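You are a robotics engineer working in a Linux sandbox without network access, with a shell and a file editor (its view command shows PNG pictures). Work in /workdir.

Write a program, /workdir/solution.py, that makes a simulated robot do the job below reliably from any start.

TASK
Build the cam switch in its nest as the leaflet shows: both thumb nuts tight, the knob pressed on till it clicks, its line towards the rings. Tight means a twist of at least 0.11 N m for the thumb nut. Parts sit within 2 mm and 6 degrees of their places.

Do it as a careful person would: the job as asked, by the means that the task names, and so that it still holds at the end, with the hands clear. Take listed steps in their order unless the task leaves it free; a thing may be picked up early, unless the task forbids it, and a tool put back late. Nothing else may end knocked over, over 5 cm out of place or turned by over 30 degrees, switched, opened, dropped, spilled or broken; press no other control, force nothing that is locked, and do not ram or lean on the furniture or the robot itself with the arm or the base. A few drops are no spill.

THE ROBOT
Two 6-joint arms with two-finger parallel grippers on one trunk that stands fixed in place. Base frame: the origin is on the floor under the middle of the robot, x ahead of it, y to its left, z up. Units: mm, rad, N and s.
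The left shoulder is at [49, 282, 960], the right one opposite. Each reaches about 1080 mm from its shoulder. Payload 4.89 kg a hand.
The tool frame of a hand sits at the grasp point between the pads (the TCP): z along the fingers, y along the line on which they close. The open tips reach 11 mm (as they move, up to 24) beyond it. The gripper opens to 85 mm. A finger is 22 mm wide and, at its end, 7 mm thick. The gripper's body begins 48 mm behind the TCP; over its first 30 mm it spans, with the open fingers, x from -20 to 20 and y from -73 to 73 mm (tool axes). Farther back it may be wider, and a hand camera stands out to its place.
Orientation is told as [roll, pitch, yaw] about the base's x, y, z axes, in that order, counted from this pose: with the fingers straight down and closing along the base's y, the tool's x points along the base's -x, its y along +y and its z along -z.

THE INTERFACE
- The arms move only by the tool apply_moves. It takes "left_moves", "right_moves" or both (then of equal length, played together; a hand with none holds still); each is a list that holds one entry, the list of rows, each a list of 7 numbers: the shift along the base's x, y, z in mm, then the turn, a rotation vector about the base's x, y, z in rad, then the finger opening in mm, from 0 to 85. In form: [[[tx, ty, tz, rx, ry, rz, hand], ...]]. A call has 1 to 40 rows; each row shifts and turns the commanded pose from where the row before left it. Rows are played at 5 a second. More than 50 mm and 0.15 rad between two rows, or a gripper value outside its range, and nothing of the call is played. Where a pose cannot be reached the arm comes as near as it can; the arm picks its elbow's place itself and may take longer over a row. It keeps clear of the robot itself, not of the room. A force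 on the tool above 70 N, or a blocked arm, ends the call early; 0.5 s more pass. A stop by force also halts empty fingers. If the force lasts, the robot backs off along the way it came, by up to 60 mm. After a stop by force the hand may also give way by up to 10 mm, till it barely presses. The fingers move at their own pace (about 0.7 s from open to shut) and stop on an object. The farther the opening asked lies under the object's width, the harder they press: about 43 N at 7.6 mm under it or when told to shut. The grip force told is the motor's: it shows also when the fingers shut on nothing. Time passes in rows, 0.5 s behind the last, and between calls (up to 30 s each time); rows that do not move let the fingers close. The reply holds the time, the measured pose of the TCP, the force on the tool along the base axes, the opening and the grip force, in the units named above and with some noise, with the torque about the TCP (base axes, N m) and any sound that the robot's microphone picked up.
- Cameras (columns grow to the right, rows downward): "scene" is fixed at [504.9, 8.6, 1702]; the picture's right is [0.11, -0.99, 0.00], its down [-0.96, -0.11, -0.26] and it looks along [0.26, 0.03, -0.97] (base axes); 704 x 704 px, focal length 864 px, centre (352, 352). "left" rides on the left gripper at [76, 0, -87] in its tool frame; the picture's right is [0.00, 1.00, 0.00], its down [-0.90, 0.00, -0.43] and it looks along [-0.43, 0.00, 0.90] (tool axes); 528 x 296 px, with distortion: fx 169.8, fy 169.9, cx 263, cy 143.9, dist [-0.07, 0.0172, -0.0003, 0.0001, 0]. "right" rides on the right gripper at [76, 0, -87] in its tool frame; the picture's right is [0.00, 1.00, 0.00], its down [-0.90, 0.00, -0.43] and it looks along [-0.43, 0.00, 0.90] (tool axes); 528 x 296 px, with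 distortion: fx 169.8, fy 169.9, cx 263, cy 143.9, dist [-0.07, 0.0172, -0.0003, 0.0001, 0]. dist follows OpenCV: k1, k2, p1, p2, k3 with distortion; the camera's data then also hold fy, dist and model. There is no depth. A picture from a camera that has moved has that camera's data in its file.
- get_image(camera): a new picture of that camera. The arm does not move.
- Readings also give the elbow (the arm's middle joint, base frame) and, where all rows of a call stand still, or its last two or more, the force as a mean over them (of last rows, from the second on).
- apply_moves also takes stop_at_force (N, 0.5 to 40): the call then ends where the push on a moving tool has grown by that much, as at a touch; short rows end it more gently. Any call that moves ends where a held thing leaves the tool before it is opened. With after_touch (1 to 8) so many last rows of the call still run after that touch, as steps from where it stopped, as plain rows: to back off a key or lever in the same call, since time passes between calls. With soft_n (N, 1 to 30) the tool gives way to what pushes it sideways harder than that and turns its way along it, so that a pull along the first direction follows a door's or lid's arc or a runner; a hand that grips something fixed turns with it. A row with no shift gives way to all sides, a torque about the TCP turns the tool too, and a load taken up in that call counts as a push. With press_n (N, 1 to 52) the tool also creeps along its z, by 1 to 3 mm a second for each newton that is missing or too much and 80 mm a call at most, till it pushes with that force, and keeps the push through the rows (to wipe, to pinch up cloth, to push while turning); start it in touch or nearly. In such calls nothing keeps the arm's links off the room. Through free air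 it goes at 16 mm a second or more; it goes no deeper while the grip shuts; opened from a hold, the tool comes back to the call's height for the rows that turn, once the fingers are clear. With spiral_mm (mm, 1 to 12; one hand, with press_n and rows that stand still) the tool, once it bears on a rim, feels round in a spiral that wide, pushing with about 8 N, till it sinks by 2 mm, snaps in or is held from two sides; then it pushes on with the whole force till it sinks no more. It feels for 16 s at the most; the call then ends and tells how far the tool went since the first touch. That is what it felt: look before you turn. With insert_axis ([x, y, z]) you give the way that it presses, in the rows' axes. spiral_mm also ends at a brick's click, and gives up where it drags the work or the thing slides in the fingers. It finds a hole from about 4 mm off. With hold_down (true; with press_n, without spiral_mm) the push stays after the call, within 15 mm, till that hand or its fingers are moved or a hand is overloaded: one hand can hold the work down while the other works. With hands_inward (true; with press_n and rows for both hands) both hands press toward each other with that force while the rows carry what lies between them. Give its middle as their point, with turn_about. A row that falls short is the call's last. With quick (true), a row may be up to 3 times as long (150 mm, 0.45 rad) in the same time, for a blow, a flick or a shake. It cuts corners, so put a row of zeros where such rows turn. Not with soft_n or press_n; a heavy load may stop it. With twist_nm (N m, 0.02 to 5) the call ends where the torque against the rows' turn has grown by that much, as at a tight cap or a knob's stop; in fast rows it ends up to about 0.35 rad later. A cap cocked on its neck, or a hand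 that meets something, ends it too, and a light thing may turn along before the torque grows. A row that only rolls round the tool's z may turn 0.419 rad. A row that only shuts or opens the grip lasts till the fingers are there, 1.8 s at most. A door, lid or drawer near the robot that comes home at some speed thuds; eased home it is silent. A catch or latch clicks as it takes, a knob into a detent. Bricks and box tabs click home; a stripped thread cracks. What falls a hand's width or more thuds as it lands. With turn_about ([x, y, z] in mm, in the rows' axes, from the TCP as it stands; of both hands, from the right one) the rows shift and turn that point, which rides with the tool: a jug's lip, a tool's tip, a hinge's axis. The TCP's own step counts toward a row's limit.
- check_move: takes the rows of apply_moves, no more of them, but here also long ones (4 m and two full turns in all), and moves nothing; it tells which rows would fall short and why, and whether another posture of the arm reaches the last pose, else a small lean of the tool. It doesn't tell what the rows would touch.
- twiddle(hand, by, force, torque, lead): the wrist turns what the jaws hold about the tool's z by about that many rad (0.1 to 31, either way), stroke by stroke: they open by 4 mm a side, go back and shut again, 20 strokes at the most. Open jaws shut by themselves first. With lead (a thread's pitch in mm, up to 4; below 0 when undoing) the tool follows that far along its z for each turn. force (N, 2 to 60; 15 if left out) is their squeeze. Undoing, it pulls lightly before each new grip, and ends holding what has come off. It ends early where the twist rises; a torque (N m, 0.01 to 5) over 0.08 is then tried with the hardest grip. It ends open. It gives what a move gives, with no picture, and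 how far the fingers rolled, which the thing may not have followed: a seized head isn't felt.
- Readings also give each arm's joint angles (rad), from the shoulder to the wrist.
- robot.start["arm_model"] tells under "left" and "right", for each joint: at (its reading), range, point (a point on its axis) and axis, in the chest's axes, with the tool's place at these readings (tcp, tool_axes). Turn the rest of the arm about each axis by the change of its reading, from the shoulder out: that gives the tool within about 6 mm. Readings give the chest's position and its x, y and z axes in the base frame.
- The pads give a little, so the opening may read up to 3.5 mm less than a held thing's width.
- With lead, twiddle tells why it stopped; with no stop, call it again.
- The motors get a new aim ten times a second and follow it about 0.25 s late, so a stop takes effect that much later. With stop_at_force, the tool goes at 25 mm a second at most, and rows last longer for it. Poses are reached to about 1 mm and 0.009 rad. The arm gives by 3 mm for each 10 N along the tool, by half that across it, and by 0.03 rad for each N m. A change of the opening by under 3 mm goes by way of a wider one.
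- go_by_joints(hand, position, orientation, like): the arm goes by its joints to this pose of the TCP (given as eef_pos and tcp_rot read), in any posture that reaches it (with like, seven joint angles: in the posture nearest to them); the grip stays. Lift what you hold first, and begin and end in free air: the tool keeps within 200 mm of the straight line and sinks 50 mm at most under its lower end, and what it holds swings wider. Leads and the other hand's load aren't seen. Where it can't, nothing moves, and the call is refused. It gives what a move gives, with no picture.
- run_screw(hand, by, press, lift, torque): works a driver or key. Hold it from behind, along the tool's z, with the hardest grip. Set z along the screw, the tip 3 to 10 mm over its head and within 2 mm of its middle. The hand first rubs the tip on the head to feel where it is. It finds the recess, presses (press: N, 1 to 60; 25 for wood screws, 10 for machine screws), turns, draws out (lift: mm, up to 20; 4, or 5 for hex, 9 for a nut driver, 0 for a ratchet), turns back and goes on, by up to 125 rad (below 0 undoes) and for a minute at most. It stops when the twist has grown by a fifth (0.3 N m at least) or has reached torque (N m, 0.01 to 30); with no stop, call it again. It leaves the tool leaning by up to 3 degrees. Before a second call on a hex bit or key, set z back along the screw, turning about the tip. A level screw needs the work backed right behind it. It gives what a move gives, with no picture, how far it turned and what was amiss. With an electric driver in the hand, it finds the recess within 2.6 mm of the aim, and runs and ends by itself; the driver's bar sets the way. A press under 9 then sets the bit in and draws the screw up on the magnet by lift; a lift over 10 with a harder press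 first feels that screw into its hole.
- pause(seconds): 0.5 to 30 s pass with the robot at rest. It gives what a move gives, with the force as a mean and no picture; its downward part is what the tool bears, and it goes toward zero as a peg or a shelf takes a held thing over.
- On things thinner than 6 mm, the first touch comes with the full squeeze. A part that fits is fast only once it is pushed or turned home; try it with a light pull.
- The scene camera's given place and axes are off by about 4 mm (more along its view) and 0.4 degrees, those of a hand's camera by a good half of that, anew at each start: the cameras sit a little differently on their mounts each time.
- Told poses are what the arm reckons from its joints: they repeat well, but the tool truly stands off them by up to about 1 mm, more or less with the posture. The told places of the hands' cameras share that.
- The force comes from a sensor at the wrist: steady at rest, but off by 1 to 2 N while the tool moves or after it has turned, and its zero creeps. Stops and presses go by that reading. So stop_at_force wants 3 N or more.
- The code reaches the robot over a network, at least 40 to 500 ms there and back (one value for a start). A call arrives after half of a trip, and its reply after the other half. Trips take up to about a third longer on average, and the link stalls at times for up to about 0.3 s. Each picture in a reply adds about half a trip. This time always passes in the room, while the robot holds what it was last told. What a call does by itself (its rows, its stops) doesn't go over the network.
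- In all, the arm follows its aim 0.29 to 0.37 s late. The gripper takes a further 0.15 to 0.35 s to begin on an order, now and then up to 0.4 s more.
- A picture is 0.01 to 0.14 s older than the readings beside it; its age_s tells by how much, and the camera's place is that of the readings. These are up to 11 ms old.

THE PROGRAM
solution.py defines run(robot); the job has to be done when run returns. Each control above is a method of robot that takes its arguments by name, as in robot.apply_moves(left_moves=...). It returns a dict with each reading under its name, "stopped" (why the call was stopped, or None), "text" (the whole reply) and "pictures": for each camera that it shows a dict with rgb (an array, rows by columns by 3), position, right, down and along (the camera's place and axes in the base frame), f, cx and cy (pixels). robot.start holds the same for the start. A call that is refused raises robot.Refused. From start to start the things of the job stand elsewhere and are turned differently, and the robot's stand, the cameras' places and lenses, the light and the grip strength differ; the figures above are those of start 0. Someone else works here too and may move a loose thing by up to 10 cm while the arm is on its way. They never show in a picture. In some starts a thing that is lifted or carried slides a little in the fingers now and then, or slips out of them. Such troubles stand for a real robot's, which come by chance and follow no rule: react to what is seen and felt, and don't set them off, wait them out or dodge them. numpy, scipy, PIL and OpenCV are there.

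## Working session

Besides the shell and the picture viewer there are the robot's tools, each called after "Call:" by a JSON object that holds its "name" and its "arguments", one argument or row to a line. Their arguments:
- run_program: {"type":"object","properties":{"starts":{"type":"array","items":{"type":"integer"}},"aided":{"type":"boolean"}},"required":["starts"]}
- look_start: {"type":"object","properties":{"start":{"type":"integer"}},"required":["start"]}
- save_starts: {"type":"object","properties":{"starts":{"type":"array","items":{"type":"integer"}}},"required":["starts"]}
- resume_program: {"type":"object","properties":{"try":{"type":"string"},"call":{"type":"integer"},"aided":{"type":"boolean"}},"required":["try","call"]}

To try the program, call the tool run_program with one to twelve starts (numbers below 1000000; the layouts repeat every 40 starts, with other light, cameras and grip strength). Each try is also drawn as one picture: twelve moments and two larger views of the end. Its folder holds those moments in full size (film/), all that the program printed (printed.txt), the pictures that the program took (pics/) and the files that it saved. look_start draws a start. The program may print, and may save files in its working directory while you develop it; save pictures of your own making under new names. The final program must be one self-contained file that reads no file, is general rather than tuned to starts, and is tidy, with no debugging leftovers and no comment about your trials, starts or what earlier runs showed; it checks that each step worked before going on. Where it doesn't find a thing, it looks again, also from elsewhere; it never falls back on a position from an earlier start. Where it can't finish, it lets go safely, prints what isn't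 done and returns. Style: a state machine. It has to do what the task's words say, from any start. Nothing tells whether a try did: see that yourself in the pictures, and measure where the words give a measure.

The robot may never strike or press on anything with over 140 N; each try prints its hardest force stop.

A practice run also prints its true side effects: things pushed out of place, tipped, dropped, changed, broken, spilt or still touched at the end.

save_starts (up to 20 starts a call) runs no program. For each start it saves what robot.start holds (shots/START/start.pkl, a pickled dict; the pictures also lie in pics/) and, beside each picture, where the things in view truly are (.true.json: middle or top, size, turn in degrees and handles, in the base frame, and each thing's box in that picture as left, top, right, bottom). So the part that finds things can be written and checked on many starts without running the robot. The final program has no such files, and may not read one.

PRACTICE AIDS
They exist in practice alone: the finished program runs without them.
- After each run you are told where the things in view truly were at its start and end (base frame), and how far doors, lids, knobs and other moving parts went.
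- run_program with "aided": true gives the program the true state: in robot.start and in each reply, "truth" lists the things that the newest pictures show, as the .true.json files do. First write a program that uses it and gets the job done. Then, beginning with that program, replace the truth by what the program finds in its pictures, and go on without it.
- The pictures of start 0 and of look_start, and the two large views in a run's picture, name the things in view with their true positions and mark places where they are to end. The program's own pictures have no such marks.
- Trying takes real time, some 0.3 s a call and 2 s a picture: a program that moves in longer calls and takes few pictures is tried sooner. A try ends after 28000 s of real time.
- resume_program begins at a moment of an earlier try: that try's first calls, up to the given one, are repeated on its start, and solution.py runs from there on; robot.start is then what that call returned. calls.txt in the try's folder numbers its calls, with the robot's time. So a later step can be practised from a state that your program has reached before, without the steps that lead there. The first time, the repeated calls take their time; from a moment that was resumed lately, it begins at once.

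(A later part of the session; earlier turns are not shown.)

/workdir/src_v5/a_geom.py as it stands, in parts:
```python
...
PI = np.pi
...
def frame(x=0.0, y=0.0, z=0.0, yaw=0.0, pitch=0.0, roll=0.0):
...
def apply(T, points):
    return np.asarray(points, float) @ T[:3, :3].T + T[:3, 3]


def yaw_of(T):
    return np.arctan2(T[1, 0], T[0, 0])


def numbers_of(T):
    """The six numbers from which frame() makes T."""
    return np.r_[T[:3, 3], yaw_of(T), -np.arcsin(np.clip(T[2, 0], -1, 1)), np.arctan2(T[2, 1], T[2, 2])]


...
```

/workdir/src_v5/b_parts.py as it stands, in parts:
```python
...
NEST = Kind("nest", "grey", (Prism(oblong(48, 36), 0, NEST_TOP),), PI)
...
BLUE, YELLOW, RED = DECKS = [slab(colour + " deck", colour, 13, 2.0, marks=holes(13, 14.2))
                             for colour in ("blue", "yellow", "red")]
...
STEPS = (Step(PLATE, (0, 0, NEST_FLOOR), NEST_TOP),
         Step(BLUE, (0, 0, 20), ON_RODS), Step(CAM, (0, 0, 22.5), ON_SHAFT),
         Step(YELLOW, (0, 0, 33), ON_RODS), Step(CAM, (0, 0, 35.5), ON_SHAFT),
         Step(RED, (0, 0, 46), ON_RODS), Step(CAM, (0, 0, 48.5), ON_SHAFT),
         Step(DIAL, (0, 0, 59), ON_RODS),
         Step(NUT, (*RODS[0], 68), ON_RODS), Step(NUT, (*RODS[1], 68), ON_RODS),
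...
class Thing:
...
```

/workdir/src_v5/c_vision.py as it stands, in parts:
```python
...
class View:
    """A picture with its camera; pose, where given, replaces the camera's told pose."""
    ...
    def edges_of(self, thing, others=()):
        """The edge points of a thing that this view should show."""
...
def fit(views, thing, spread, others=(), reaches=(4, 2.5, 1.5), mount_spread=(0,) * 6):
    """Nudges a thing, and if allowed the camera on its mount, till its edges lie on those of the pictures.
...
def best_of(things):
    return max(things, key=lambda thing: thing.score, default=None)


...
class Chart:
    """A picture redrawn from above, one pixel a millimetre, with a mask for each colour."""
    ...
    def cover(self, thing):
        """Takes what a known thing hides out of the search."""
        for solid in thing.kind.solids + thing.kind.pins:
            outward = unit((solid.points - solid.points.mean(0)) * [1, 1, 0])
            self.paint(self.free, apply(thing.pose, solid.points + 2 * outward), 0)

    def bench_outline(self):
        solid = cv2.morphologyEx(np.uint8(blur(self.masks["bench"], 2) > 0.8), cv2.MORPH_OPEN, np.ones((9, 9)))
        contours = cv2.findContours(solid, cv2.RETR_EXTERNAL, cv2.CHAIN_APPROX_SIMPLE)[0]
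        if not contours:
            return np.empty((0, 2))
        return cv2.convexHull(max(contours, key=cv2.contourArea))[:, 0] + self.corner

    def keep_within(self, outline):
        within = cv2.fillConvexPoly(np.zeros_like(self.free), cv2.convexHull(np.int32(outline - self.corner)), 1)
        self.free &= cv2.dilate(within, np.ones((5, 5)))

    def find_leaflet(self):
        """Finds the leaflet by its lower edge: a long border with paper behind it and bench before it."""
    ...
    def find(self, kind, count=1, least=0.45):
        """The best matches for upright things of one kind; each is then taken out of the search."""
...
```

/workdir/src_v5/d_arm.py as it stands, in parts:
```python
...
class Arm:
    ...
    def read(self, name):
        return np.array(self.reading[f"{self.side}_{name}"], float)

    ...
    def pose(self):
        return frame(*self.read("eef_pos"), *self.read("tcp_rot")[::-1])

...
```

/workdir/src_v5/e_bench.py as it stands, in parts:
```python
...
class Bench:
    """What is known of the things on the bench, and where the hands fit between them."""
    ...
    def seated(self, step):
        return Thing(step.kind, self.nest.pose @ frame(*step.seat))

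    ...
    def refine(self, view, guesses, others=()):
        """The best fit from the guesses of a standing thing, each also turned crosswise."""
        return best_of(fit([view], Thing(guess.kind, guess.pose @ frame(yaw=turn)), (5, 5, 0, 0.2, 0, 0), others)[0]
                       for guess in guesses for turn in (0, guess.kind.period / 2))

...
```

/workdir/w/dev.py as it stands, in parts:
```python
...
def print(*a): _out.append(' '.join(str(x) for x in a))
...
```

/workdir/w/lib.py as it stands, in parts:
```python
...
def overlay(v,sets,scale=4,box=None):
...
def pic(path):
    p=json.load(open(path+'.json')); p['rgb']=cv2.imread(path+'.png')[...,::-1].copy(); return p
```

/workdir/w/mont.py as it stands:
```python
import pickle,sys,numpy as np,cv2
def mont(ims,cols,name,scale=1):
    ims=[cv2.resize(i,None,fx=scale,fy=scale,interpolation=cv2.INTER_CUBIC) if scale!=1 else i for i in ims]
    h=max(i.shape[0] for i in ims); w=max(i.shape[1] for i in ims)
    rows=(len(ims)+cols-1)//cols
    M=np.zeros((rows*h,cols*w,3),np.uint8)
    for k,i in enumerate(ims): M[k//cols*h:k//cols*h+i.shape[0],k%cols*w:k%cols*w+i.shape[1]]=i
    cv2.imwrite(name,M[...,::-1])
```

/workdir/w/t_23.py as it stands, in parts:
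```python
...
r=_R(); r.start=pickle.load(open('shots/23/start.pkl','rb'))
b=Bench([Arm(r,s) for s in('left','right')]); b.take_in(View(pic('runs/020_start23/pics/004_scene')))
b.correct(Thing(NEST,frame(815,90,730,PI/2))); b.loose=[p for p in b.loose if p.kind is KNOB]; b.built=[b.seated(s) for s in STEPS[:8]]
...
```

```bash
cd /workdir && cat src/f_job.py; cat w/lib.py; cat mk.sh mkfinal.sh
```

```text
# ----------------------------------------------------------------- the job

PATIENCE = 24            # visits to one state within one step of the leaflet
NUT_TIGHT = 0.11
NUT_TORQUE = 0.22        # asked for, to be safely over that
NUT_CALLS = 9            # about three of them run a nut down
NUT_RUN = 25.0           # a nut that runs down its rod turns by more than this
PROBES = ((0, 0), (1.2, 0), (-1.2, 0), (0, 1.1), (0, -1.1), (2.5, 0), (-2.5, 0))    # along and across the pads


class State(Enum):
    SURVEY = auto()      # look over the bench with the scene camera
    SEARCH = auto()      # look for what is missing with the hands' cameras
    CHOOSE = auto()      # pick the next part, and a hand and a grasp for it
    CALIBRATE = auto()   # measure a hand's camera against the nest
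    STUDY = auto()       # find out how a doubtful part lies
    MEASURE = auto()     # measure a standing part from above
    GRASP = auto()
    SHIFT = auto()       # stand the held part on a free spot
    INSPECT = auto()     # look at the held part, over its seat
    INSERT = auto()
    TIGHTEN = auto()
    PRESS = auto()
    VERIFY = auto()      # look whether the part sits
    RECOVER = auto()     # get clear after a mishap
    FINISH = auto()      # let go and take the hands away
    END = auto()


class Job:
    def __init__(self, robot):
        self.robot = robot
        self.arms = [Arm(robot, side) for side in ("left", "right")]
        self.bench = Bench(self.arms)
        self.arm = self.arms[0]  # the one at work
        self.doubtful = self.grasp = None
        self.held = None         # the held part's pose in the hand's frame
        self.fast = False        # the step's nut is tight, or its knob has clicked
        self.turned = 0.0
        self.visits = Counter()

    def run(self):
        state = State.SURVEY
        while state is not State.END:
            if self.visits[state] >= PATIENCE and state is not State.RECOVER:
                state = State.FINISH
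            self.visits[state] += 1
            try:
                state = getattr(self, "do_" + state.name.lower())()
            except (Mishap, self.robot.Refused, ValueError, cv2.error) as trouble:
                print(f"{state.name.lower()}: {trouble}")
                stuck = self.visits[State.FINISH] > 2 or self.visits[State.RECOVER] > 2 * PATIENCE
                state = State.END if stuck else State.RECOVER
        missing = ", ".join(kind.name for kind in self.bench.wanted)
        print(f"Not done; still to be fitted: {missing}." if missing else "The cam switch is built.")

    @property
    def step(self):
        return STEPS[len(self.bench.built)]

    # ---- moving about

    @property
    def travel_z(self):
        if self.held is None:
            return self.bench.safe_z
        points = apply(self.held, self.grasp.part.kind.points)
        return self.bench.top + 14 + (-points[:, 2].min() if self.grasp.exact else length(points).max())

    def park(self, arm):
        if length((arm.stance - arm.rest)[:3]) > 5:
            arm.move(*self.bench.route(arm, arm.rest, self.travel_z), rest=1)

    def travel(self, place):
        for arm in self.arms:
            if arm is not self.arm:
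                self.park(arm)
        route = self.bench.route(self.arm, place, self.travel_z)
        if self.held is None:
            self.arm.move(*route, rest=1)
        else:
            self.arm.move(*self.bench.skim(self.arm, route[:-1], self.grasp.part.kind, self.held), place,
                          pace=20, rest=1)
        error = self.arm.measured - place
        if length(error[:3]) > 6 or length(error[3:]) > 0.06:
            self.arm.take_stock()
            self.bench.wary = True
            raise Mishap(f"the {self.arm.side} hand did not get where it was sent")

    def look(self, target, yaws, **wish):
        """Pictures of a point, one for each yaw of the hand for which there is a viewpoint."""
        views = []
        for yaw in yaws:
            place = self.bench.viewpoint(self.arm, target, yaw, **wish)[1]
            if place is not None:
                self.arm.opening = 85.0
                self.travel(place)
                views.append(self.arm.look())
        return views

    def look_round(self, target, **wish):
        return self.look(target, self.arm.heading(target) + np.linspace(-2.6, 2.6, 6), **wish)

    def let_go(self, opening):
        self.arm.grip(opening)
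        z, self.held = max(self.travel_z, self.bench.safe_z), None
        self.arm.rise(z, pace=25)

    # ---- deciding

    def work_with(self, arm, state):
        self.arm = arm
        return state if arm.calibrated else State.CALIBRATE

    def best_eye(self, target):
        return min(self.arms, key=lambda arm: self.bench.viewpoint(arm, target, arm.heading(target) + 2, back=100)[0]
                   + (arm is not self.bench.builder))

    def off_seat(self, part):
        """How far a part is beside its seat, over it, and turned from it."""
        x, y, z, yaw, *_ = numbers_of(inverse(self.bench.seated(self.step).pose) @ part.pose)
        return np.hypot(x, y), z, 0.0 if part.kind is NUT else abs(wrap(yaw, part.kind.period))

    def sits(self, part):
        beside, over, turned = self.off_seat(part)
        down = over < (13 if part.kind is CAM else 3)      # the next deck takes a cam down with it
        return beside < 2.5 and down and turned < 0.15 and (self.fast or part.kind not in (NUT, KNOB))

    def next_step(self):
        self.bench.built.append(self.bench.seated(self.step))
        self.bench.clutter, self.bench.missed, self.bench.wary = [], [], False
        self.fast, self.turned, self.visits = False, 0.0, Counter()
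        return State.SURVEY if self.bench.wanted else State.FINISH

    # ---- states

    def do_survey(self):
        for arm in self.arms:
            self.park(arm)
        for arm in self.arms:
            if np.any(arm.aside != arm.rest):
                arm.move(arm.aside, rest=1)
        view = View(self.robot.get_image(camera="scene")["pictures"]["scene"])
        view.pose[:3, 3] += self.bench.scene_error
        self.bench.take_in(view)
        dev_loose(self.bench)  # DEV
        return State.CHOOSE

    def do_search(self):
        bench = self.bench
        if self.visits[State.SEARCH] > 4 + 2 * bench.wanted.count(self.step.kind) + self.visits[State.GRASP]:
            return State.FINISH
        if bench.nest is None:
            self.arm = self.arms[self.visits[State.SEARCH] % 2]
            self.travel(stance(620, self.arm.base[1] / 4, bench.z + LEAFLET_TOP + 60))
            bench.take_in(self.arm.look())
            return State.SURVEY
        part = self.search_nest() if self.visits[State.SEARCH] % 2 else self.search_bench()
        if part is None:
            return State.SURVEY
        dev_seen("found", part, part.middle[2], np.degrees(part.tilt))  # DEV
        bench.loose.append(Thing(part.kind, part.pose, sure=False))
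        return State.CHOOSE

    def search_nest(self):
        bench = self.bench
        self.arm = bench.builder
        views = self.look_round(bench.nest.middle, back=85, z=bench.safe_z + 15)
        return bench.find_fallen(views, self.step)

    def search_bench(self):
        bench = self.bench
        bench.clutter = []
        spots = [spot for spot in bench.nest.middle + grid(np.arange(-180, 200, 120), np.arange(-420, 450, 120), [0])
                 if cv2.pointPolygonTest(np.float32(bench.outline), spot[:2], True) > -90]
        for spot in sorted(spots, key=lambda spot: length(spot - bench.nest.middle)):
            self.arm = self.best_eye(spot)
            for view in self.look(spot, [self.arm.heading(spot)], back=40):
                chart = bench.chart(view, spot[:2], 150)
                for part in bench.loose:
                    chart.cover(part)
                for part in chart.find(self.step.kind, least=0.4):
                    return part
        return None

    def do_choose(self):
        bench = self.bench
        if not bench.wanted:
            return State.FINISH
        if bench.nest is None:
            return State.SEARCH
        if not bench.builder.calibrated:
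            return self.work_with(bench.builder, State.CHOOSE)
        parts = [part for part in bench.loose if part.kind is self.step.kind]
        self.doubtful = next((part for part in parts if not part.sure), None)
        if self.doubtful:
            return self.work_with(self.best_eye(self.doubtful.middle), State.STUDY)
        if len(parts) < bench.wanted.count(self.step.kind):
            return State.SEARCH
        parts = [part for part in parts if not bench.stands(part)] or parts
        plans = [bench.plan_grasp(part, self.arms) for part in parts]
        if not any(plans):
            plans = [bench.plan_grasp(other, self.arms, may_fit=False) for other in bench.loose
                     if other not in parts and other.distance(parts[0].points).min() < 30]
        if not any(plans):
            bench.loose.remove(parts[0])
            raise Mishap(f"no hand gets at the {self.step.kind.name}")
        self.grasp = min(filter(None, plans), key=lambda plan: plan.cost)
        return self.work_with(self.grasp.arm, State.MEASURE if bench.stands(self.grasp.part) else State.GRASP)

    def do_calibrate(self):
        arm, bench, nest = self.arm, self.bench, self.bench.nest
        heading = arm.heading(nest.xy)
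        wishes = ((-2.6, 15), (-2.6, 90), (-1.5, 25), (0, 100), (0, 25), (1.5, 25), (2.6, 90), (2.6, 15))
        views = [view for turn, back in (wishes if arm is bench.builder else wishes[2:6])
                 for view in self.look(nest.middle, [heading + turn], back=back)]
        spread = (0.5, 0.5, 0.5, 0, 0, 0)
        if arm is bench.builder:
            nest = best_of(bench.refine(view, [guess]) for view in views
                           for guess in Chart(view, nest.xy, 110, bench.z).find(NEST))
            if nest is None or nest.score < 0.6:
                self.bench = Bench(self.arms)
                raise Mishap("the nest is not where it seemed to be")
            nest.pose[2, 3] = self.touch_floor(nest) - NEST_FLOOR
            spread = (10, 10, 0, 0.1, 0, 0)
        nest, nudge = fit(views, nest, spread, bench.built, (9, 6, 4, 2.5, 1.5), (3, 3, 4, 0.005, 0.005, 0.005))
        print("   calibrated", arm.side, len(views), numbers_of(nudge) * [1, 1, 1, 1e3, 1e3, 1e3], nest.score, numbers_of(nest.pose))  # DEV
        if nest.score < 0.6 and self.visits[State.CALIBRATE] < 3:
            raise Mishap("the pictures of the nest do not agree")
        arm.camera, arm.calibrated = arm.camera @ nudge, True
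        if arm is bench.builder:
            bench.correct(nest)
        return State.CHOOSE

    def touch_floor(self, nest):
        """The height of the nest's floor, felt with the finger tips."""
        arm, bench = self.arm, self.bench
        arm.opening = 10.0
        z = bench.z + NEST_FLOOR + tip_reach(arm.opening)
        place = max((stance(*nest.xy, z, arm.heading(nest.xy) + turn) for turn in (1.6, 0.8, 0, -0.8)),
                    key=lambda place: min(bench.clearance([place], arm.opening, bench.things(bench.nest)), 25))
        self.travel(at_height(place, bench.safe_z))
        if arm.feel(z + 12, 10, 5) or not arm.feel(z - 12):
            raise Mishap("the nest's floor is not where it should be")
        return arm.pose[2, 3] - tip_reach(arm.opening) + 0.2

    def do_study(self):
        bench, guess, kind = self.bench, self.doubtful, self.doubtful.kind
        views = self.look_round(guess.middle, back=100, pitch=-0.35, z=guess.middle[2] + 2.5 * kind.radius + 26)
        bench.loose.remove(guess)
        part = bench.find_fallen(views, self.step, guess)
        if part is None:
            bench.clutter.append(guess)
            return State.SURVEY
        dev_seen("studied", part, part.middle[2], np.degrees(part.tilt))  # DEV
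        beside, over, turned = self.off_seat(part)
        engaged = kind is not PLATE and self.step.seat[2] + over < self.step.entry - 1
        if part.tilt < 0.3 and self.sits(part):
            return self.next_step()
        if part.tilt < 0.3 and engaged and beside < 4 and turned < 0.3:
            part.pose = frame(z=over) @ bench.seated(self.step).pose
        elif part.tilt < 0.03 + 2.5 / kind.radius and part.pose[2, 3] < bench.z + 2.5:
            part.pose = frame(*part.xy, bench.z, yaw_of(part.pose))
        bench.loose.append(part)
        return State.CHOOSE

    def do_measure(self):
        bench, part = self.bench, self.grasp.part
        for view in self.look(part.middle, [self.grasp.place[3]]):
            found = bench.chart(view, part.xy, 110).find(part.kind, 3, 0.55)
            near = [guess for guess in found if length(guess.xy - part.xy) < 15]
            seen = bench.refine(view, near + [part], bench.things(part))
            dev_seen("measure", seen, len(near), seen.xy - part.xy)  # DEV
            if not near or seen.score < 0.6:
                break
            part.pose = seen.pose
            for other in bench.loose:
                if other is not part and bench.stands(other) and other.distance(part.points).min() < 40:
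                    seen = bench.refine(view, [other], bench.things(other))
                    other.pose = seen.pose if seen.score > 0.7 else other.pose
            self.grasp = bench.plan_grasp(part, self.arms, part.kind is self.step.kind)
            return State.GRASP if self.grasp and self.grasp.arm is self.arm else State.CHOOSE
        bench.loose.remove(part)
        raise Mishap(f"the {part.kind.name} does not stand where it was seen")

    def do_grasp(self):
        arm, bench, grasp, part = self.arm, self.bench, self.grasp, self.grasp.part
        arm.opening = max(grasp.opening, 50.0)
        self.travel(at_height(grasp.place, self.travel_z))
        hover = grasp.place + stance(0, 0, 35)
        if bench.clearance([hover], arm.opening) > 4:
            arm.move(hover, rest=1)
        bench.loose.remove(part)
        again = fit([arm.look()], part, (5, 5, 0, 0.2, 0, 0), bench.things())[0]
        dev_seen("again", again, again.xy - part.xy, grasp.place[3:], grasp.pitch, grasp.opening - grasp.width, grasp.exact, grasp.cost)  # DEV
        if again.score < 0.42 or length(again.xy - part.xy) > (2.5 if grasp.exact else 4):
            raise Mishap(f"the {part.kind.name} is no longer where it was measured")
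        bench.missed.append(grasp.place)
        arm.grip(grasp.opening)
        if arm.feel(grasp.place[2], 8, 5) and arm.pose[2, 3] > grasp.place[2] + 2:
            raise Mishap(f"the fingers met something over the {part.kind.name}")
        self.held = inverse(frame(*arm.pose[:3, 3], *grasp.place[3:])) @ part.pose
        self.held[1, 3] -= apply(self.held, part.kind.middle)[1]
        force = arm.read("ft_force")
        arm.grip(0, grasp.width)
        if bench.stands(part) and length((arm.read("ft_force") - force)[:2]) > 7:
            arm.load = None
            raise Mishap(f"the fingers met something beside the {part.kind.name}")
        print("   gripped", arm.read("grip_width"), arm.read("gripper_force"), arm.read("ft_force"), arm.pose[:3, 3] - grasp.place[:3])  # DEV
        if grasp.exact and not bench.stands(part):
            return State.INSERT
        if not bench.stands(part) and arm.rise(arm.stance[2] + 12, pace=3, free=False, stop_at_force=12):
            arm.load = None
            raise Mishap(f"the {part.kind.name} does not come free")
        bench.missed.pop()
        return State.INSPECT if grasp.exact else State.SHIFT

    def do_shift(self):
        arm, bench, kind = self.arm, self.bench, self.grasp.part.kind
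        place = bench.plan_setdown(self.grasp, self.held)
        if place is None:
            place = self.grasp.place
        self.travel(place + stance(0, 0, 22))
        arm.feel(place[2] + 12, 10, 5) or arm.feel(place[2] - 3)
        part = Thing(kind, arm.pose @ self.held)
        print("   set down", place, "gap", part.points[:, 2].min() - bench.z, arm.read("ft_force"))  # DEV
        if part.points[:, 2].min() > bench.z + 8.5 and not bench.clutter:
            bench.clutter.append(Thing(kind, frame(*part.xy, bench.z)))
            raise Mishap("the spot is not free")
        self.let_go(self.grasp.width + 16)
        bench.loose.append(Thing(kind, frame(*part.xy, bench.z, yaw_of(part.pose)), sure=self.grasp.part.tilt < 0.5))
        return State.CHOOSE

    def do_inspect(self):
        arm, kind = self.arm, self.step.kind
        self.fast, self.turned = False, 0.0
        seat = self.bench.seated(self.step).pose
        places = [arm.stance_of(seat @ frame(yaw=turn) @ inverse(self.held))
                  for turn in np.arange(0, 2 * PI - 0.01, kind.period)]
        rods = yaw_of(seat) + np.arctan2(*RODS[0][::-1])
        place = min(places, key=lambda p: abs(p[3] - arm.heading(p)) + 4 * abs(wrap(p[3] - rods, PI)))
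        dev_fault(self, "carry", place)  # DEV
        self.travel(at_height(place, self.travel_z))
        view, thought = arm.look(), arm.pose @ self.held
        seen = best_of(fit([view], Thing(kind, frame(z=-slide) @ thought), (0.2, 0.2, 4, 0.02, 0, 0))[0]
                       for slide in (0, 6))
        slide = thought[2, 3] - seen.pose[2, 3]
        dev_held(arm, kind, self.held, slide, seen.score)  # DEV
        askew = abs(slide) > 3 or seen.score < 0.4
        return State.SHIFT if askew and self.visits[State.INSPECT] < 3 else State.INSERT

    def do_insert(self):
        arm, step = self.arm, self.step
        dev_fault(self, "insert")  # DEV
        lift = self.bench.z - self.held[2, 3]            # from a height of the part's foot to the TCP's
        goal = step.seat[2] - 2
        if step.kind is CAM:                             # the fingers do not fit into the deck's well
            goal = step.seat[2] + 12 - step.kind.grip_z
        arm.sounds = ""
        if not self.engage(lift + step.entry):
            raise Mishap(f"the {step.kind.name} does not go on")
        if step.kind is NUT:
            arm.feel(lift + goal, 4)
            dev_arm("down", arm, lift)  # DEV
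            return State.TIGHTEN
        arm.feel(lift + goal, 10, 2.5)
        dev_arm("down", arm, lift)  # DEV
        if step.kind is KNOB:
            return State.PRESS
        if arm.pose[2, 3] > lift + goal + 4:
            arm.feel(lift + goal, 25)
            dev_arm("pushed", arm, lift)  # DEV
        self.let_go(self.grasp.width + 10)
        return State.VERIFY

    def engage(self, z):
        """Feels for the way in, which begins with the hand at the height z; tells whether it was found."""
        arm = self.arm
        middle = at_height(arm.stance, z + 2.5)
        if arm.pose[2, 3] < z:
            return True
        if arm.feel(z + 8, 10, 4):
            return False
        for along, across in PROBES:
            arm.home_in(np.r_[apply(frame(*middle), (along, across, 0)), middle[3:]])
            print("   probe", along, across, arm.pose[:2, 3] - middle[:2])  # DEV
            for push, sunk in ((3.5, 2.2), (7.0, 1.5)):      # the second push takes it over a chamfer
                arm.feel(z - push, 12)
                dev_arm("probed", arm, z)  # DEV
                if arm.pose[2, 3] < z - sunk:
                    return True
            arm.rise(middle[2], free=False)
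        return False

    def do_tighten(self):
        """Runs the nut down. Where the pads slip before the twist asked for, more strokes still gain a little."""
        arm, self.held = self.arm, None
        rod = self.bench.seated(self.step).xy
        middle = rod + 0.3 * unit(rod - self.bench.nest.xy)     # the open fingers only just pass the shaft
        z = self.bench.z + self.step.seat[2] + NUT.grip_z + 2 + tip_reach(self.grasp.width)
        most = 0.0
        for _ in range(NUT_CALLS):
            rolled, twist = arm.twiddle(NUT_RUN, NUT_TORQUE)
            rolled, twist = dev_twist(self, rolled, twist)  # DEV
            self.turned += rolled
            if twist and self.turned < NUT_RUN:                 # it binds on the way: undo it and begin anew
                arm.twiddle(-self.turned - 1, 2 * NUT_TORQUE)
                arm.grip(0, NUT.grips[0].width)
                arm.feel(arm.stance[2] - 10, 4)
                self.turned = twist = 0.0
            most = max(most, twist)
            self.fast = self.fast or most > NUT_TIGHT
            if twist > 1.5 * NUT_TIGHT:
                break
            if arm.load is None:
                arm.home_in(stance(*middle, z, arm.stance[3]))
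        print(f"The thumb nut took a twist of {most:.2f} N m.")
        arm.rise(self.travel_z, pace=25)
        return State.VERIFY

    def do_press(self):
        arm = self.arm
        for force in (20, 35):
            arm.feel(arm.stance[2] - force, force)
            dev_arm("pressed", arm, self.bench.z - self.held[2, 3])  # DEV
            self.fast = self.fast or "snap" in arm.sounds or "click" in arm.sounds
            if self.fast:
                print("The knob clicked.")
                break
        self.fast = self.fast or abs(self.off_seat(Thing(KNOB, arm.pose @ self.held))[1]) < 1
        self.let_go(self.grasp.width + 10)
        return State.VERIFY

    def do_verify(self):
        bench, seated = self.bench, self.bench.seated(self.step)
        z = max(bench.safe_z, seated.points[:, 2].max() + 38)
        views = [view for back in (76, 10)
                 for view in self.look(seated.pose[:3, 3], [self.arm.stance[3]], back=back, z=z)]
        play = 0.4 if seated.kind is NUT else 2
        seen = fit(views, seated, (play, play, 3, 0.05, 0, 0), bench.fixed)[0]
        dev_seen("seated", seen, self.off_seat(seen))  # DEV
        if seen.score < 0.5 or not self.sits(seen):
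            raise Mishap(f"the {seen.kind.name} does not seem to sit")
        return self.next_step()

    def do_recover(self):
        arm = self.arm
        if arm.load is None and self.held is not None:
            self.held, arm.opening = None, self.grasp.opening
        arm.grip(arm.opening, arm.load)
        arm.take_stock()
        arm.rise(max(arm.stance[2], self.travel_z + 15), pace=25)
        if self.visits[State.FINISH] or self.visits[State.SHIFT] > self.visits[State.GRASP] + 2:
            return State.FINISH
        return State.SURVEY if self.held is None else State.SHIFT

    def do_finish(self):
        if self.held is not None and self.visits[State.FINISH] == 1:
            self.do_shift()
        elif self.held is not None:
            self.arm.feel(self.bench.z, pace=4)
            self.let_go(self.grasp.opening)
        for arm in self.arms:
            self.park(arm)
        return State.END


def run(robot):
    Job(robot).run()
import sys,pickle,json,time,glob; sys.path.insert(0,'w')
from mont import mont
exec(''.join(open(f).read() for f in sorted(glob.glob('src/*.py'))))
names={'shaft plate':PLATE,'blue contact deck':BLUE,'red contact deck':RED,'yellow contact deck':YELLOW,'dial plate':DIAL,'switch cam':CAM,'thumb nut':NUT,'bar knob':KNOB}
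np.set_printoptions(suppress=True,precision=2,linewidth=200)
def hit(v,uv,z):
    r=least_squares(lambda p:v.project(np.r_[p,z])-uv,v.pose[:2,3]+v.pose[:2,2]*30); return r.x
def overlay(v,sets,scale=4,box=None):
    uvs=[v.project(s) for s in sets]
    if box is None:
        a=np.vstack(uvs); c=(a.min(0)+a.max(0))/2; h=(a.max(0)-a.min(0)).max()/2+10; box=(c[0]-h,c[1]-h,2*h); scale=380/(2*h)
    M=np.array([[scale,0,-box[0]*scale],[0,scale,-box[1]*scale]])
    im=cv2.warpAffine(np.uint8(v.rgb),M,(int(box[2]*scale),)*2,flags=cv2.INTER_CUBIC)
    for k,uv in enumerate(uvs):
        for p in (uv-box[:2])*scale: cv2.circle(im,tuple(np.int32(p*8)),10,[(255,0,255),(0,255,255),(255,255,0)][k%3],-1,cv2.LINE_AA,3)
    return im
import re,copy
KINDS={k.name:k for k in (NEST,PLATE,BLUE,RED,YELLOW,DIAL,CAM,NUT,KNOB,LEAFLET)}
class _R: pass
def views_of(run):
    L=pickle.load(open(run+'/log.pkl','rb')); txt=open(run+'/dev.txt').read()
    r=_R(); r.start=L[0][2]; arms={s:Arm(r,s) for s in('left','right')}
    for m in re.finditer(r'calibrated (\w+) \d+ \[(.*?)\]',txt):
        arms[m[1]].camera=arms[m[1]].camera@frame(*np.array(m[2].split(),float)/[1,1,1,1e3,1e3,1e3]); arms[m[1]].calibrated=True
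    states=[(int(m[3]),m[1],int(m[2])) for m in re.finditer(r'^([A-Z]+) step (\d+) call (\d+)',txt,re.M)]
    for i,(n,k,rep) in enumerate(L):
        for s in arms:
            if s+'_moves' in k or k.get('hand')==s: arms[s].reading=rep
        if n=='get_image' and k['camera']!='scene':
            a=arms[k['camera']]; st=[s for s in states if s[0]<i][-1]
            yield i,st[1],st[2],View(rep['pictures'][a.side],a.pose@a.camera,165),rep.get("truth"),copy.copy(a)
def true_thing(t):
    k=names[t['name']]; return Thing(k,frame(*t['centre'][:2],t['centre'][2]-(36 if k is PLATE else 8 if k is NUT else np.floor(k.middle[2])),np.radians(t['yaw'])))
def studies(pattern):
    for f in sorted(glob.glob(pattern+'/extra.pkl')):
        for e in pickle.load(open(f,'rb')):
            if e[0]=='study':
                yield f.split('/')[1],e[1],[View(p,p['pose'],165) for p in e[2]],KINDS[e[3]],np.float64(e[4]),[Thing(KINDS[n],p) for n,p in e[5]],[t for t in e[6] or [] if names.get(t['name']) is KINDS[e[3]]]
def pic(path):
    p=json.load(open(path+'.json')); p['rgb']=cv2.imread(path+'.png')[...,::-1].copy(); return p
#!/bin/bash
cd /workdir; cat src/*.py w/x_keys.py $1 w/dev.py > solution.py; python3 -m py_compile solution.py; date
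#!/bin/bash
cd /workdir; cat src/*.py | grep -v "# DEV" > solution.py; python3 -m py_compile solution.py; grep -n "dev_\|DEV" solution.py; wc -l solution.py; awk 'length>120' solution.py; date
```

View /workdir/runs/033_start51002/pics/180_scene.png

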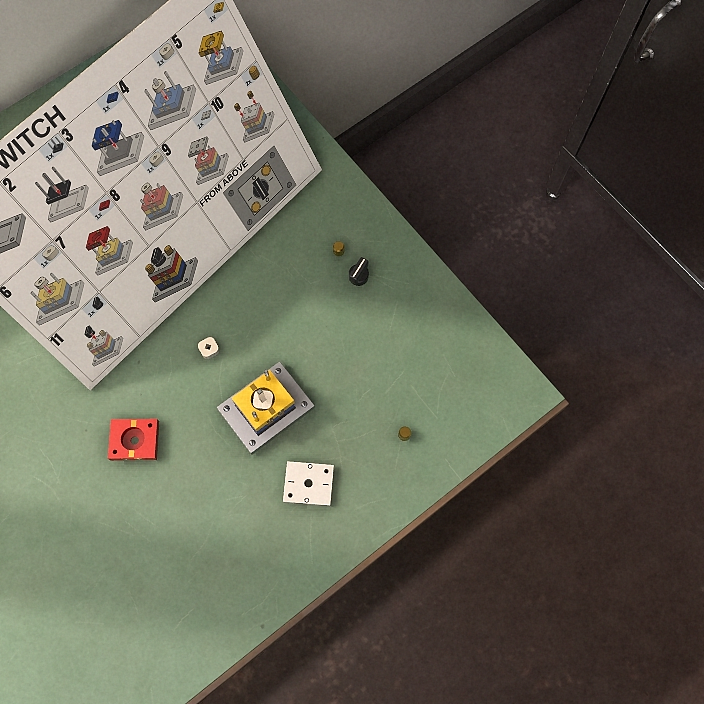

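View /workdir/runs/033_start51002/pics/191_left.png

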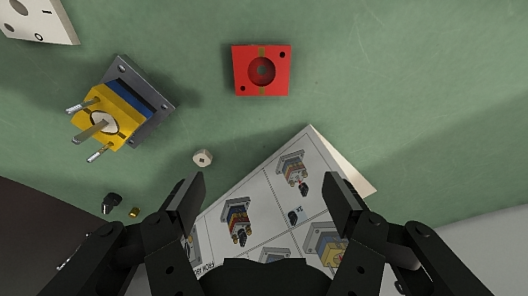

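```bash
cd /workdir && ls runs/033_start51002/ && ls runs/033_start51002/pics/*.png | tail -n +50 | xargs -n1 basename | tr '\n' ' '; sed -n 175,215p runs/033_start51002/calls.txt | cut -c1-200
cat > w/t_51002.py <<'E'
exec(open('w/lib.py').read())
d='runs/033_start51002/pics/'
v=View(pic(d+'191_left'),None,165)
ch=Chart(v,(881,90),110,730)
print([(t.xy,t.score,np.degrees(yaw_of(t.pose))) for t in ch.find(RED,3,0.3)])
ch=Chart(v,(881,90),110,730)
g=ch.find(RED,1,0.3)
for t in g:
    for turn in (0,PI/2):
        s=fit([v],Thing(RED,t.pose@frame(yaw=turn)),(5,5,0,0.2,0,0))[0]; print(s.xy,s.score,np.degrees(yaw_of(s.pose)))
for n in ('004_scene','180_scene'):
    s=View(pic(d+n))
    ch=Chart(s,(750,50),520,730)
    o=ch.bench_outline(); ch.keep_within(o)
    l=ch.find_leaflet(); print('leaflet',numbers_of(l.pose),l.score); ch.cover(l)
    print([(t.xy,t.score,np.degrees(yaw_of(t.pose))) for t in ch.find(NEST,1,0.3)])
    print([(t.xy,t.score,np.degrees(yaw_of(t.pose))) for t in ch.find(RED,3,0.3)])
E
python3 w/t_51002.py
```

```text
calls.txt
film
film.png
pics
printed.txt
solution.py
195_scene.png 197_left.png 199_left.png 201_left.png 204_left.png 206_left.png 208_left.png 211_scene.png 213_right.png 215_right.png 217_right.png 219_right.png 222_right.png 224_right.png 226_scene.png 228_right.png 230_right.png 232_right.png 234_right.png 238_left.png 240_left.png 242_left.png 244_left.png 246_left.png 248_left.png 251_scene.png 253_right.png 255_right.png 257_right.png 259_right.png 261_right.png 263_right.png 266_scene.png 268_right.png 270_right.png 272_right.png 274_right.png 277_left.png 280_left.png 282_left.png 284_left.png 286_left.png 288_left.png 290_scene.png 292_right.png 294_right.png 296_right.png 298_right.png 300_right.png 302_right.png 305_scene.png 307_right.png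 309_right.png 311_right.png 313_right.png 316_left.png 318_left.png 321_left.png 323_left.png 325_left.png 327_left.png 329_scene.png 175 313.1 s apply_moves
176 313.1 s get_image
177 323.6 s apply_moves
178 323.7 s get_image
179 329.1 s apply_moves
180 329.1 s get_image
181 332.1 s apply_moves
182 332.2 s get_image
183 335.2 s apply_moves
184 335.2 s get_image
185 338.2 s apply_moves
186 338.3 s get_image
187 341.3 s apply_moves
188 341.4 s get_image
189 344.3 s apply_moves
190 344.4 s get_image
191 358.4 s apply_moves
192 358.4 s get_image
193 362.9 s apply_moves
194 363.0 s get_image
195 365.2 s apply_moves
196 365.3 s get_image
197 367.7 s apply_moves
198 367.8 s get_image
199 370.0 s apply_moves
200 370.1 s get_image
201 375.1 s apply_moves
202 380.9 s apply_moves
203 380.9 s get_image
204 384.5 s apply_moves
205 384.6 s get_image
206 387.6 s apply_moves
207 387.7 s get_image
208 390.6 s apply_moves
209 390.7 s get_image
210 393.7 s apply_moves
211 393.8 s get_image
212 397.6 s apply_moves
213 397.7 s get_image
214 407.6 s apply_moves
215 407.7 s get_image
[(array([882.,  90.]), 0.8588859438896179, np.float64(52.50000000000001))]
[881.96  90.68] 1.0 52.772525070702635
[881.99  90.66] 0.5 152.56718842468624
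leaflet [ 995.5  -112.5   730.      0.17    0.      0.  ] 1.7735748291015625
[(array([810., -59.]), 0.9388193488121033, np.float64(90.0))]
[(array([877.,  90.]), 0.8866560459136963, np.float64(52.50000000000001))]
leaflet [ 995.5  -112.5   730.      0.17    0.      0.  ] 1.7714202404022217
[(array([811., -59.]), 0.5898716449737549, np.float64(90.0))]
[(array([877.,  90.]), 0.8871609568595886, np.float64(52.50000000000001))]
```

```bash
cd /workdir && cat > w/t_51002.py <<'E'
exec(open('w/lib.py').read())
d='runs/033_start51002/pics/'
rv=[View(pic(d+f'{n:03d}_right'),None,165) for n in (7,9,12,14,17,19,22,24)]
b=Bench([])
nest=best_of(b.refine(v,[g]) for v in rv for g in Chart(v,(810,-59),110,730).find(NEST))
print(numbers_of(nest.pose),nest.score)
nest,nudge=fit(rv,nest,(10,10,0,0.1,0,0),[],(9,6,4,2.5,1.5),(3,3,4,.005,.005,.005))
print(numbers_of(nest.pose),nest.score,numbers_of(nudge)*[1,1,1,1e3,1e3,1e3])
b.nest=nest
built=[b.seated(s) for s in STEPS[:5]]
lv=[View(pic(d+f'{n:03d}_left'),None,165) for n in (182,184,186,189)]
n2,nudge=fit(lv,nest,(.5,.5,.5,0,0,0),built,(9,6,4,2.5,1.5),(3,3,4,.005,.005,.005))
print(numbers_of(n2.pose),n2.score,numbers_of(nudge)*[1,1,1,1e3,1e3,1e3])
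ims=[]
for v in lv:
    ims.append(overlay(v,[apply(nest.pose,v.edges_of(nest,built)[:,0])]))
for v in lv:
    v.pose=v.pose@nudge
    ims.append(overlay(v,[apply(n2.pose,v.edges_of(n2,built)[:,0])]))
ims=[cv2.resize(i,(380,380)) for i in ims]
cv2.imwrite('w/o51002.png',np.vstack([np.hstack(ims[:4]),np.hstack(ims[4:])])[...,::-1])
v=View(pic(d+'191_left'),None,165); v.pose=v.pose@nudge
ch=Chart(v,(881,90),110,730)
g=ch.find(RED,3,0.55)
print([(t.xy,t.score) for t in g])
s=b.refine(v,g); print(s.xy,s.score)
E
python3 w/t_51002.py
```

```text
[816.76 -61.98 730.     1.57  -0.     0.  ] 1.0
[815.17 -60.78 730.     1.57  -0.     0.  ] 0.9976470588235294 [-1.86  1.06  1.03 -1.78 -0.21  5.33]
[816.09 -59.54 730.46   1.57  -0.     0.  ] 0.6660714285714285 [ -1.97   3.74 -13.26  -4.2    3.55 -19.32]
[(array([880.,  81.]), 0.6350874304771423)]
[879.25  79.53] 0.4189189189189189
```

View /workdir/w/o51002.png

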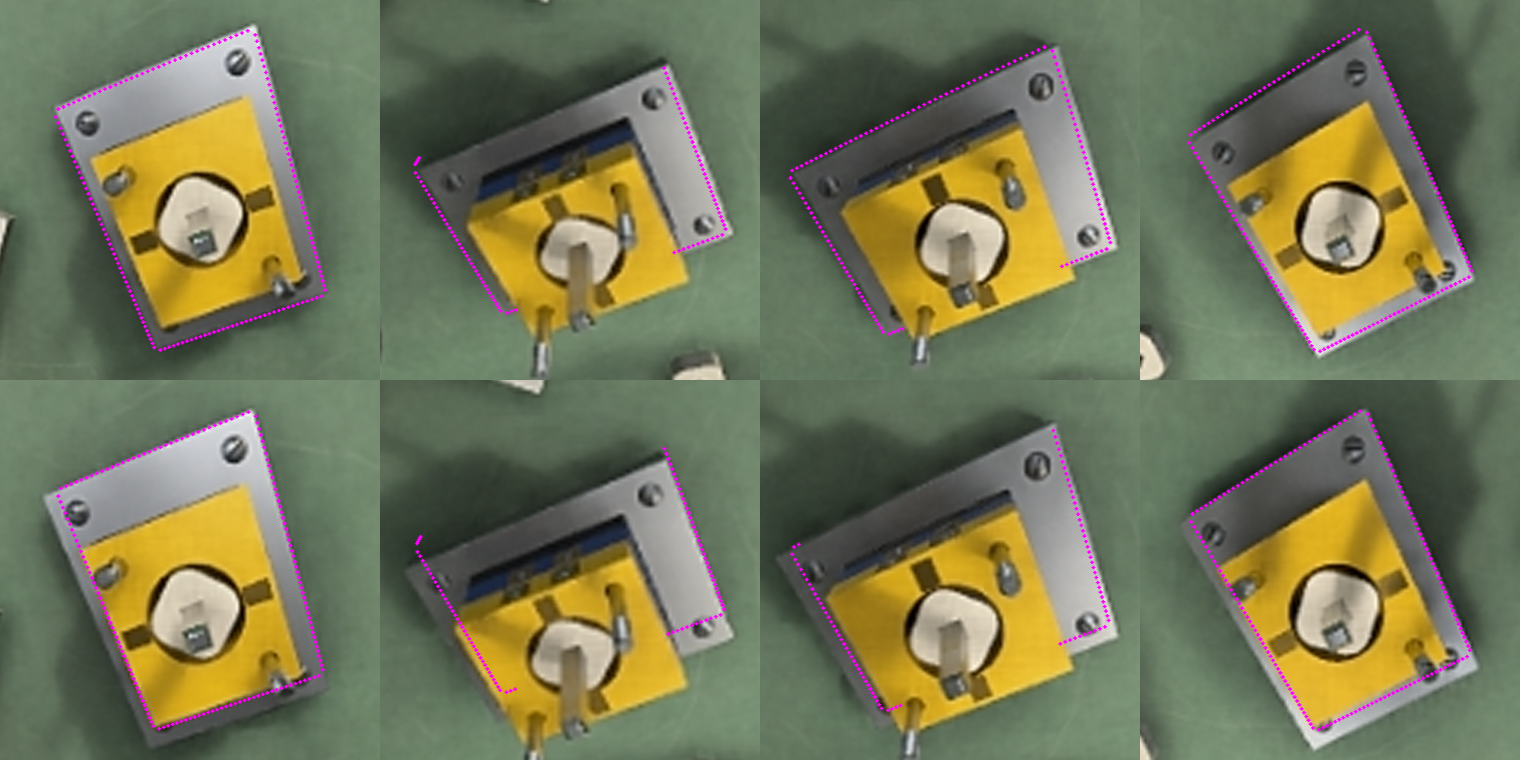

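```bash
cd /workdir && grep -h "calibrated" runs/*/dev.txt 2>/dev/null | awk '$3<=4' | cut -c1-150 | tail -70; ls runs | wc -l; ls runs/*/log.pkl | wc -l; df -h . | tail -1
```

```text
   calibrated left 4 [ 3.39 -1.49 -4.63  2.75  0.37 -4.03] 0.9968152866242038 [765.27 -10.16 729.98   1.57  -0.     0.  ]
   calibrated left 4 [ 1.68  1.55  4.88 -0.13 -5.2   3.4 ] 0.9983792544570502 [814.91 -10.1  729.02   1.57  -0.     0.  ]
   calibrated left 4 [ 1.59  0.1  -0.29  2.38  2.54  0.19] 0.9967585089141004 [815.42  -9.74 730.82   1.57  -0.     0.  ]
   calibrated left 4 [ 0.47  2.32 -1.68 -3.92 -1.43  5.88] 0.9949494949494949 [764.95  -9.74 729.95   1.57  -0.     0.  ]
   calibrated left 4 [-0.54  0.79 -4.52  0.01 -1.51  7.12] 0.9947460595446584 [865.3  -10.45 729.13   1.57  -0.     0.  ]
   calibrated left 4 [ 1.12  0.54 -0.91  1.65  3.    4.4 ] 0.9946524064171123 [814.98 -60.2  729.96   1.57  -0.     0.  ]
   calibrated right 4 [-1.75  2.61 -0.53  2.69  0.74  0.86] 0.9965095986038395 [814.91  39.85 728.89   1.57  -0.     0.  ]
   calibrated left 4 [ 2.89 -0.43 -4.32  2.42  2.58  1.88] 0.9968152866242038 [765.11 -10.23 729.87   1.57  -0.     0.  ]
   calibrated right 4 [-2.19  1.36 -0.12 -0.04  0.26  0.13] 0.9849056603773585 [864.74  90.07 730.15   1.57  -0.     0.  ]
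   calibrated left 4 [ 0.01  1.15 -1.92 -1.84  0.98  0.24] 0.9949238578680203 [765.13  -9.67 730.03   1.57  -0.     0.  ]
   calibrated left 4 [-0.45  0.27 -5.32  1.61 -2.05  3.19] 0.9981981981981982 [865.23 -10.44 729.78   1.57  -0.     0.  ]
   calibrated right 4 [-2.58 -2.23  3.26 -1.91  5.88  4.25] 0.9372294372294372 [864.71  90.41 730.47   1.57  -0.     0.  ]
   calibrated left 4 [-0.16  1.5   2.99  0.19 -3.82  6.76] 0.9983792544570502 [814.88  -9.76 729.85   1.57  -0.     0.  ]
   calibrated left 4 [ 4.17  0.08 -3.1  -1.96  1.9  -2.74] 0.988673139158576 [764.73 -60.04 729.98   1.57  -0.     0.  ]
   calibrated left 4 [ 3.2  -0.72 -4.38  3.4   1.3   0.41] 0.9968152866242038 [765.12 -10.32 729.76   1.57  -0.     0.  ]
   calibrated left 4 [ 1.77  1.98  5.11  0.56 -5.65  4.55] 0.9983844911147012 [814.95 -10.09 728.95   1.57  -0.     0.  ]
   calibrated right 4 [-0.43  2.17  5.05  2.92  5.33  3.22] 0.986870897155361 [865.12  89.98 730.38   1.57  -0.     0.  ]
   calibrated left 4 [ 1.6   0.84 -0.94  2.55  2.21  1.89] 0.9983792544570502 [815.36  -9.62 731.68   1.57  -0.     0.  ]
   calibrated right 4 [-2.49  1.73  0.01 -0.35  1.7   2.51] 0.9884297520661157 [864.7   89.89 730.09   1.57  -0.     0.  ]
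   calibrated left 4 [-0.06  1.31 -2.   -3.46  0.97  1.76] 0.9915397631133672 [764.9   -9.71 729.98   1.57  -0.     0.  ]
   calibrated right 4 [ 0.25  0.42 -0.97 -2.85 -0.88  3.28] 0.8859813084112149 [765.15  39.89 729.85   1.57  -0.     0.  ]
   calibrated left 4 [ 0.09  0.59 -4.3  -0.97 -3.23  6.92] 0.9932546374367622 [865.26 -10.31 728.92   1.57  -0.     0.  ]
   calibrated left 4 [ 1.33 -0.2  -0.49  1.94  1.33  2.  ] 0.9785714285714285 [815.17 -60.18 729.52   1.57  -0.     0.  ]
   calibrated right 4 [-0.61 -0.52 -2.74  2.08  0.72 -0.17] 0.9495327102803738 [764.87  39.82 730.18   1.57  -0.     0.  ]
   calibrated right 4 [-0.79  1.64 -1.31  1.93  5.18  0.83] 0.9358178053830227 [865.74  39.39 729.86   1.57  -0.     0.  ]
   calibrated left 4 [ 2.82 -0.92 -4.5   5.09  2.57 -1.3 ] 0.9952229299363057 [765.25 -10.38 729.89   1.57  -0.     0.  ]
   calibrated right 4 [-2.41  2.39 -0.2  -2.48  2.1   5.01] 0.9934102141680395 [864.63  90.05 730.44   1.57  -0.     0.  ]
   calibrated left 4 [ 0.43  2.21 -1.73 -2.32 -1.76  5.07] 0.9915397631133672 [764.95  -9.83 729.93   1.57  -0.     0.  ]
   calibrated right 4 [-0.33  1.82 -1.62  2.58  2.71  1.13] 0.9354838709677419 [865.6   39.27 730.27   1.57  -0.     0.  ]
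   calibrated left 4 [ 2.88 -0.77 -4.73  4.46  2.14 -0.99] 0.9968152866242038 [765.16 -10.22 730.16   1.57  -0.     0.  ]
   calibrated right 4 [-2.33  2.55 -0.06 -1.45  1.21  5.33] 0.9900990099009901 [864.67  90.07 730.4    1.57  -0.     0.  ]
   calibrated left 4 [ 0.64  2.16 -2.04 -0.57 -3.51  5.06] 0.9949238578680203 [764.87  -9.82 730.01   1.57  -0.     0.  ]
   calibrated right 4 [ 0.21  0.09  1.06  1.76 -0.37  2.78] 0.9947460595446584 [814.83  40.1  729.06   1.57  -0.     0.  ]
   calibrated right 4 [-1.11  1.09  1.74 -0.21 -0.33  4.26] 0.9933444259567388 [865.05  90.07 729.87   1.57  -0.     0.  ]
   calibrated left 4 [-2.05 -0.09 -4.06  1.88  2.69  4.35] 0.9967532467532467 [815.26  -9.78 729.35   1.57  -0.     0.  ]
   calibrated left 4 [ 0.08 -1.44  4.52  1.08 -5.93  3.85] 0.993517017828201 [765.34 -60.41 729.52   1.57  -0.     0.  ]
   calibrated left 4 [ 0.1  -1.96  5.27 -0.13  0.96  3.41] 0.9966273187183811 [865.56  -9.76 729.42   1.57  -0.     0.  ]
   calibrated right 4 [-1.58  2.41 -2.4  -3.91 -2.35  6.73] 0.9900497512437811 [864.91  89.65 730.39   1.57  -0.     0.  ]
   calibrated right 4 [ 3.01  0.8  -2.18  2.12  2.55 -3.88] 0.9947735191637631 [814.88  39.84 731.04   1.57  -0.     0.  ]
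   calibrated left 4 [-0.67  0.49  1.79  2.05  0.53  9.09] 0.9951377633711507 [815.45  -9.09 729.3    1.57  -0.     0.  ]
   calibrated right 4 [-0.26  0.75 -4.13  1.76  3.78 -1.11] 0.9313304721030042 [864.79  39.81 730.2    1.57  -0.     0.  ]
   calibrated left 4 [-1.23  0.86  5.71  4.5  -1.35  1.55] 0.9935064935064936 [765.14 -60.09 729.97   1.57  -0.     0.  ]
   calibrated left 4 [ 0.51 -0.82  0.76  3.72  1.57 -0.57] 0.9983844911147012 [814.88  -9.9  729.1    1.57  -0.     0.  ]
   calibrated left 4 [ 1.71  0.65  2.42 -2.21 -2.37  0.99] 0.9967637540453075 [814.86 -10.37 728.72   1.57  -0.     0.  ]
   calibrated right 4 [ 3.26 -0.22  4.99  0.26  2.17  0.27] 0.9401544401544402 [765.11  90.04 729.19   1.57  -0.     0.  ]
   calibrated right 4 [-0.29 -0.19  5.45  0.88 -5.93  2.27] 0.9607476635514018 [765.19  39.74 729.86   1.57  -0.     0.  ]
   calibrated left 4 [ 1.1   0.58  4.75 -0.39  2.01  2.13] 0.9712351945854484 [765.78 -10.25 730.18   1.57  -0.     0.  ]
   calibrated left 4 [-0.51  1.79 -0.51  3.66 -0.21  3.23] 0.9968152866242038 [764.86 -10.64 729.58   1.57  -0.     0.  ]
   calibrated left 4 [ 1.9  -1.1   2.5   2.67 -1.06  8.35] 0.9951298701298701 [815.09 -10.42 729.83   1.57  -0.     0.  ]
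   calibrated right 4 [-3.09  1.17 -5.14  4.51 -3.1   1.4 ] 0.9289719626168225 [765.09  40.17 730.69   1.57  -0.     0.  ]
   calibrated right 4 [-1.44 -0.49  0.61 -4.27  0.32  1.99] 0.921161825726141 [765.43  38.91 729.94   1.57  -0.     0.  ]
   calibrated left 4 [-3.22  1.87  1.92 -2.75 -3.37  0.95] 0.9967585089141004 [814.81 -10.27 729.78   1.57  -0.     0.  ]
   calibrated right 4 [-2.47 -0.85 -4.98 -4.55  3.55 -1.35] 0.9966499162479062 [815.15  39.55 730.     1.57  -0.     0.  ]
   calibrated left 4 [-0.71 -1.85 -0.5  -0.09 -2.49  2.18] 0.9886547811993517 [814.78 -10.37 729.61   1.57  -0.     0.  ]
   calibrated right 4 [-1.97  2.   -1.19  5.48  0.99 -2.36] 0.9964973730297724 [815.01  39.69 729.46   1.56  -0.     0.  ]
   calibrated left 4 [0.75 2.09 4.36 2.41 0.1  3.51] 0.9983766233766234 [814.93 -10.08 729.92   1.57  -0.     0.  ]
   calibrated right 4 [-1.04 -0.29  3.45 -0.71  1.68  5.51] 0.9054054054054054 [765.49  89.59 729.79   1.57  -0.     0.  ]
   calibrated left 4 [ 0.14  0.97  3.19 -1.38 -4.75  3.9 ] 0.9983844911147012 [815.06  -9.75 729.53   1.57  -0.     0.  ]
   calibrated left 4 [ 3.69  0.55 -2.83 -1.1   3.87 -0.13] 0.9918831168831169 [764.6  -60.01 729.67   1.57  -0.     0.  ]
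   calibrated right 4 [-1.46  2.23 -0.76  2.34 -0.89 -1.1 ] 0.9982517482517482 [814.97  39.81 728.96   1.57  -0.     0.  ]
   calibrated left 4 [ 2.14 -1.7  -4.83  4.01  6.04 -4.51] 0.9952229299363057 [765.39 -10.27 729.96   1.57  -0.     0.  ]
   calibrated left 4 [-0.21  1.13 -2.2  -2.07  1.25 -0.21] 0.9932318104906938 [764.99  -9.81 730.05   1.57  -0.     0.  ]
   calibrated left 4 [-1.29 -2.74 -2.48  0.47  2.55 -3.19] 0.9949409780775716 [764.95 -60.24 729.81   1.57  -0.     0.  ]
   calibrated right 4 [ 0.51  1.76  3.25  2.76  2.96 -0.07] 0.9823788546255506 [864.92  89.95 728.95   1.57  -0.     0.  ]
   calibrated right 4 [ 0.86  1.88 -4.65 -4.04 -0.3   5.47] 0.9103448275862069 [865.05  89.92 730.     1.57  -0.     0.  ]
   calibrated right 4 [-0.21  2.02 -1.11  3.82 -2.56 -0.68] 0.9364485981308411 [765.55  39.51 730.22   1.57  -0.     0.  ]
   calibrated right 4 [-1.1  -0.83  0.35 -1.93  2.26 -1.62] 0.897196261682243 [765.11  39.85 729.99   1.57  -0.     0.  ]
   calibrated left 4 [ 0.51 -1.68  2.82  1.9   2.92  3.74] 0.9983079526226735 [765.11 -10.04 729.94   1.57  -0.     0.  ]
   calibrated left 4 [-0.03  0.85  3.55 -2.02 -3.99  4.78] 0.9983792544570502 [814.95  -9.77 729.03   1.57  -0.     0.  ]
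   calibrated left 4 [ 3.92  0.16 -2.76 -2.6   3.06 -3.14] 0.9918962722852512 [765.03 -59.98 729.9    1.57  -0.     0.  ]
159
118
/dev/vda        252G   16G   66G  19% /
```

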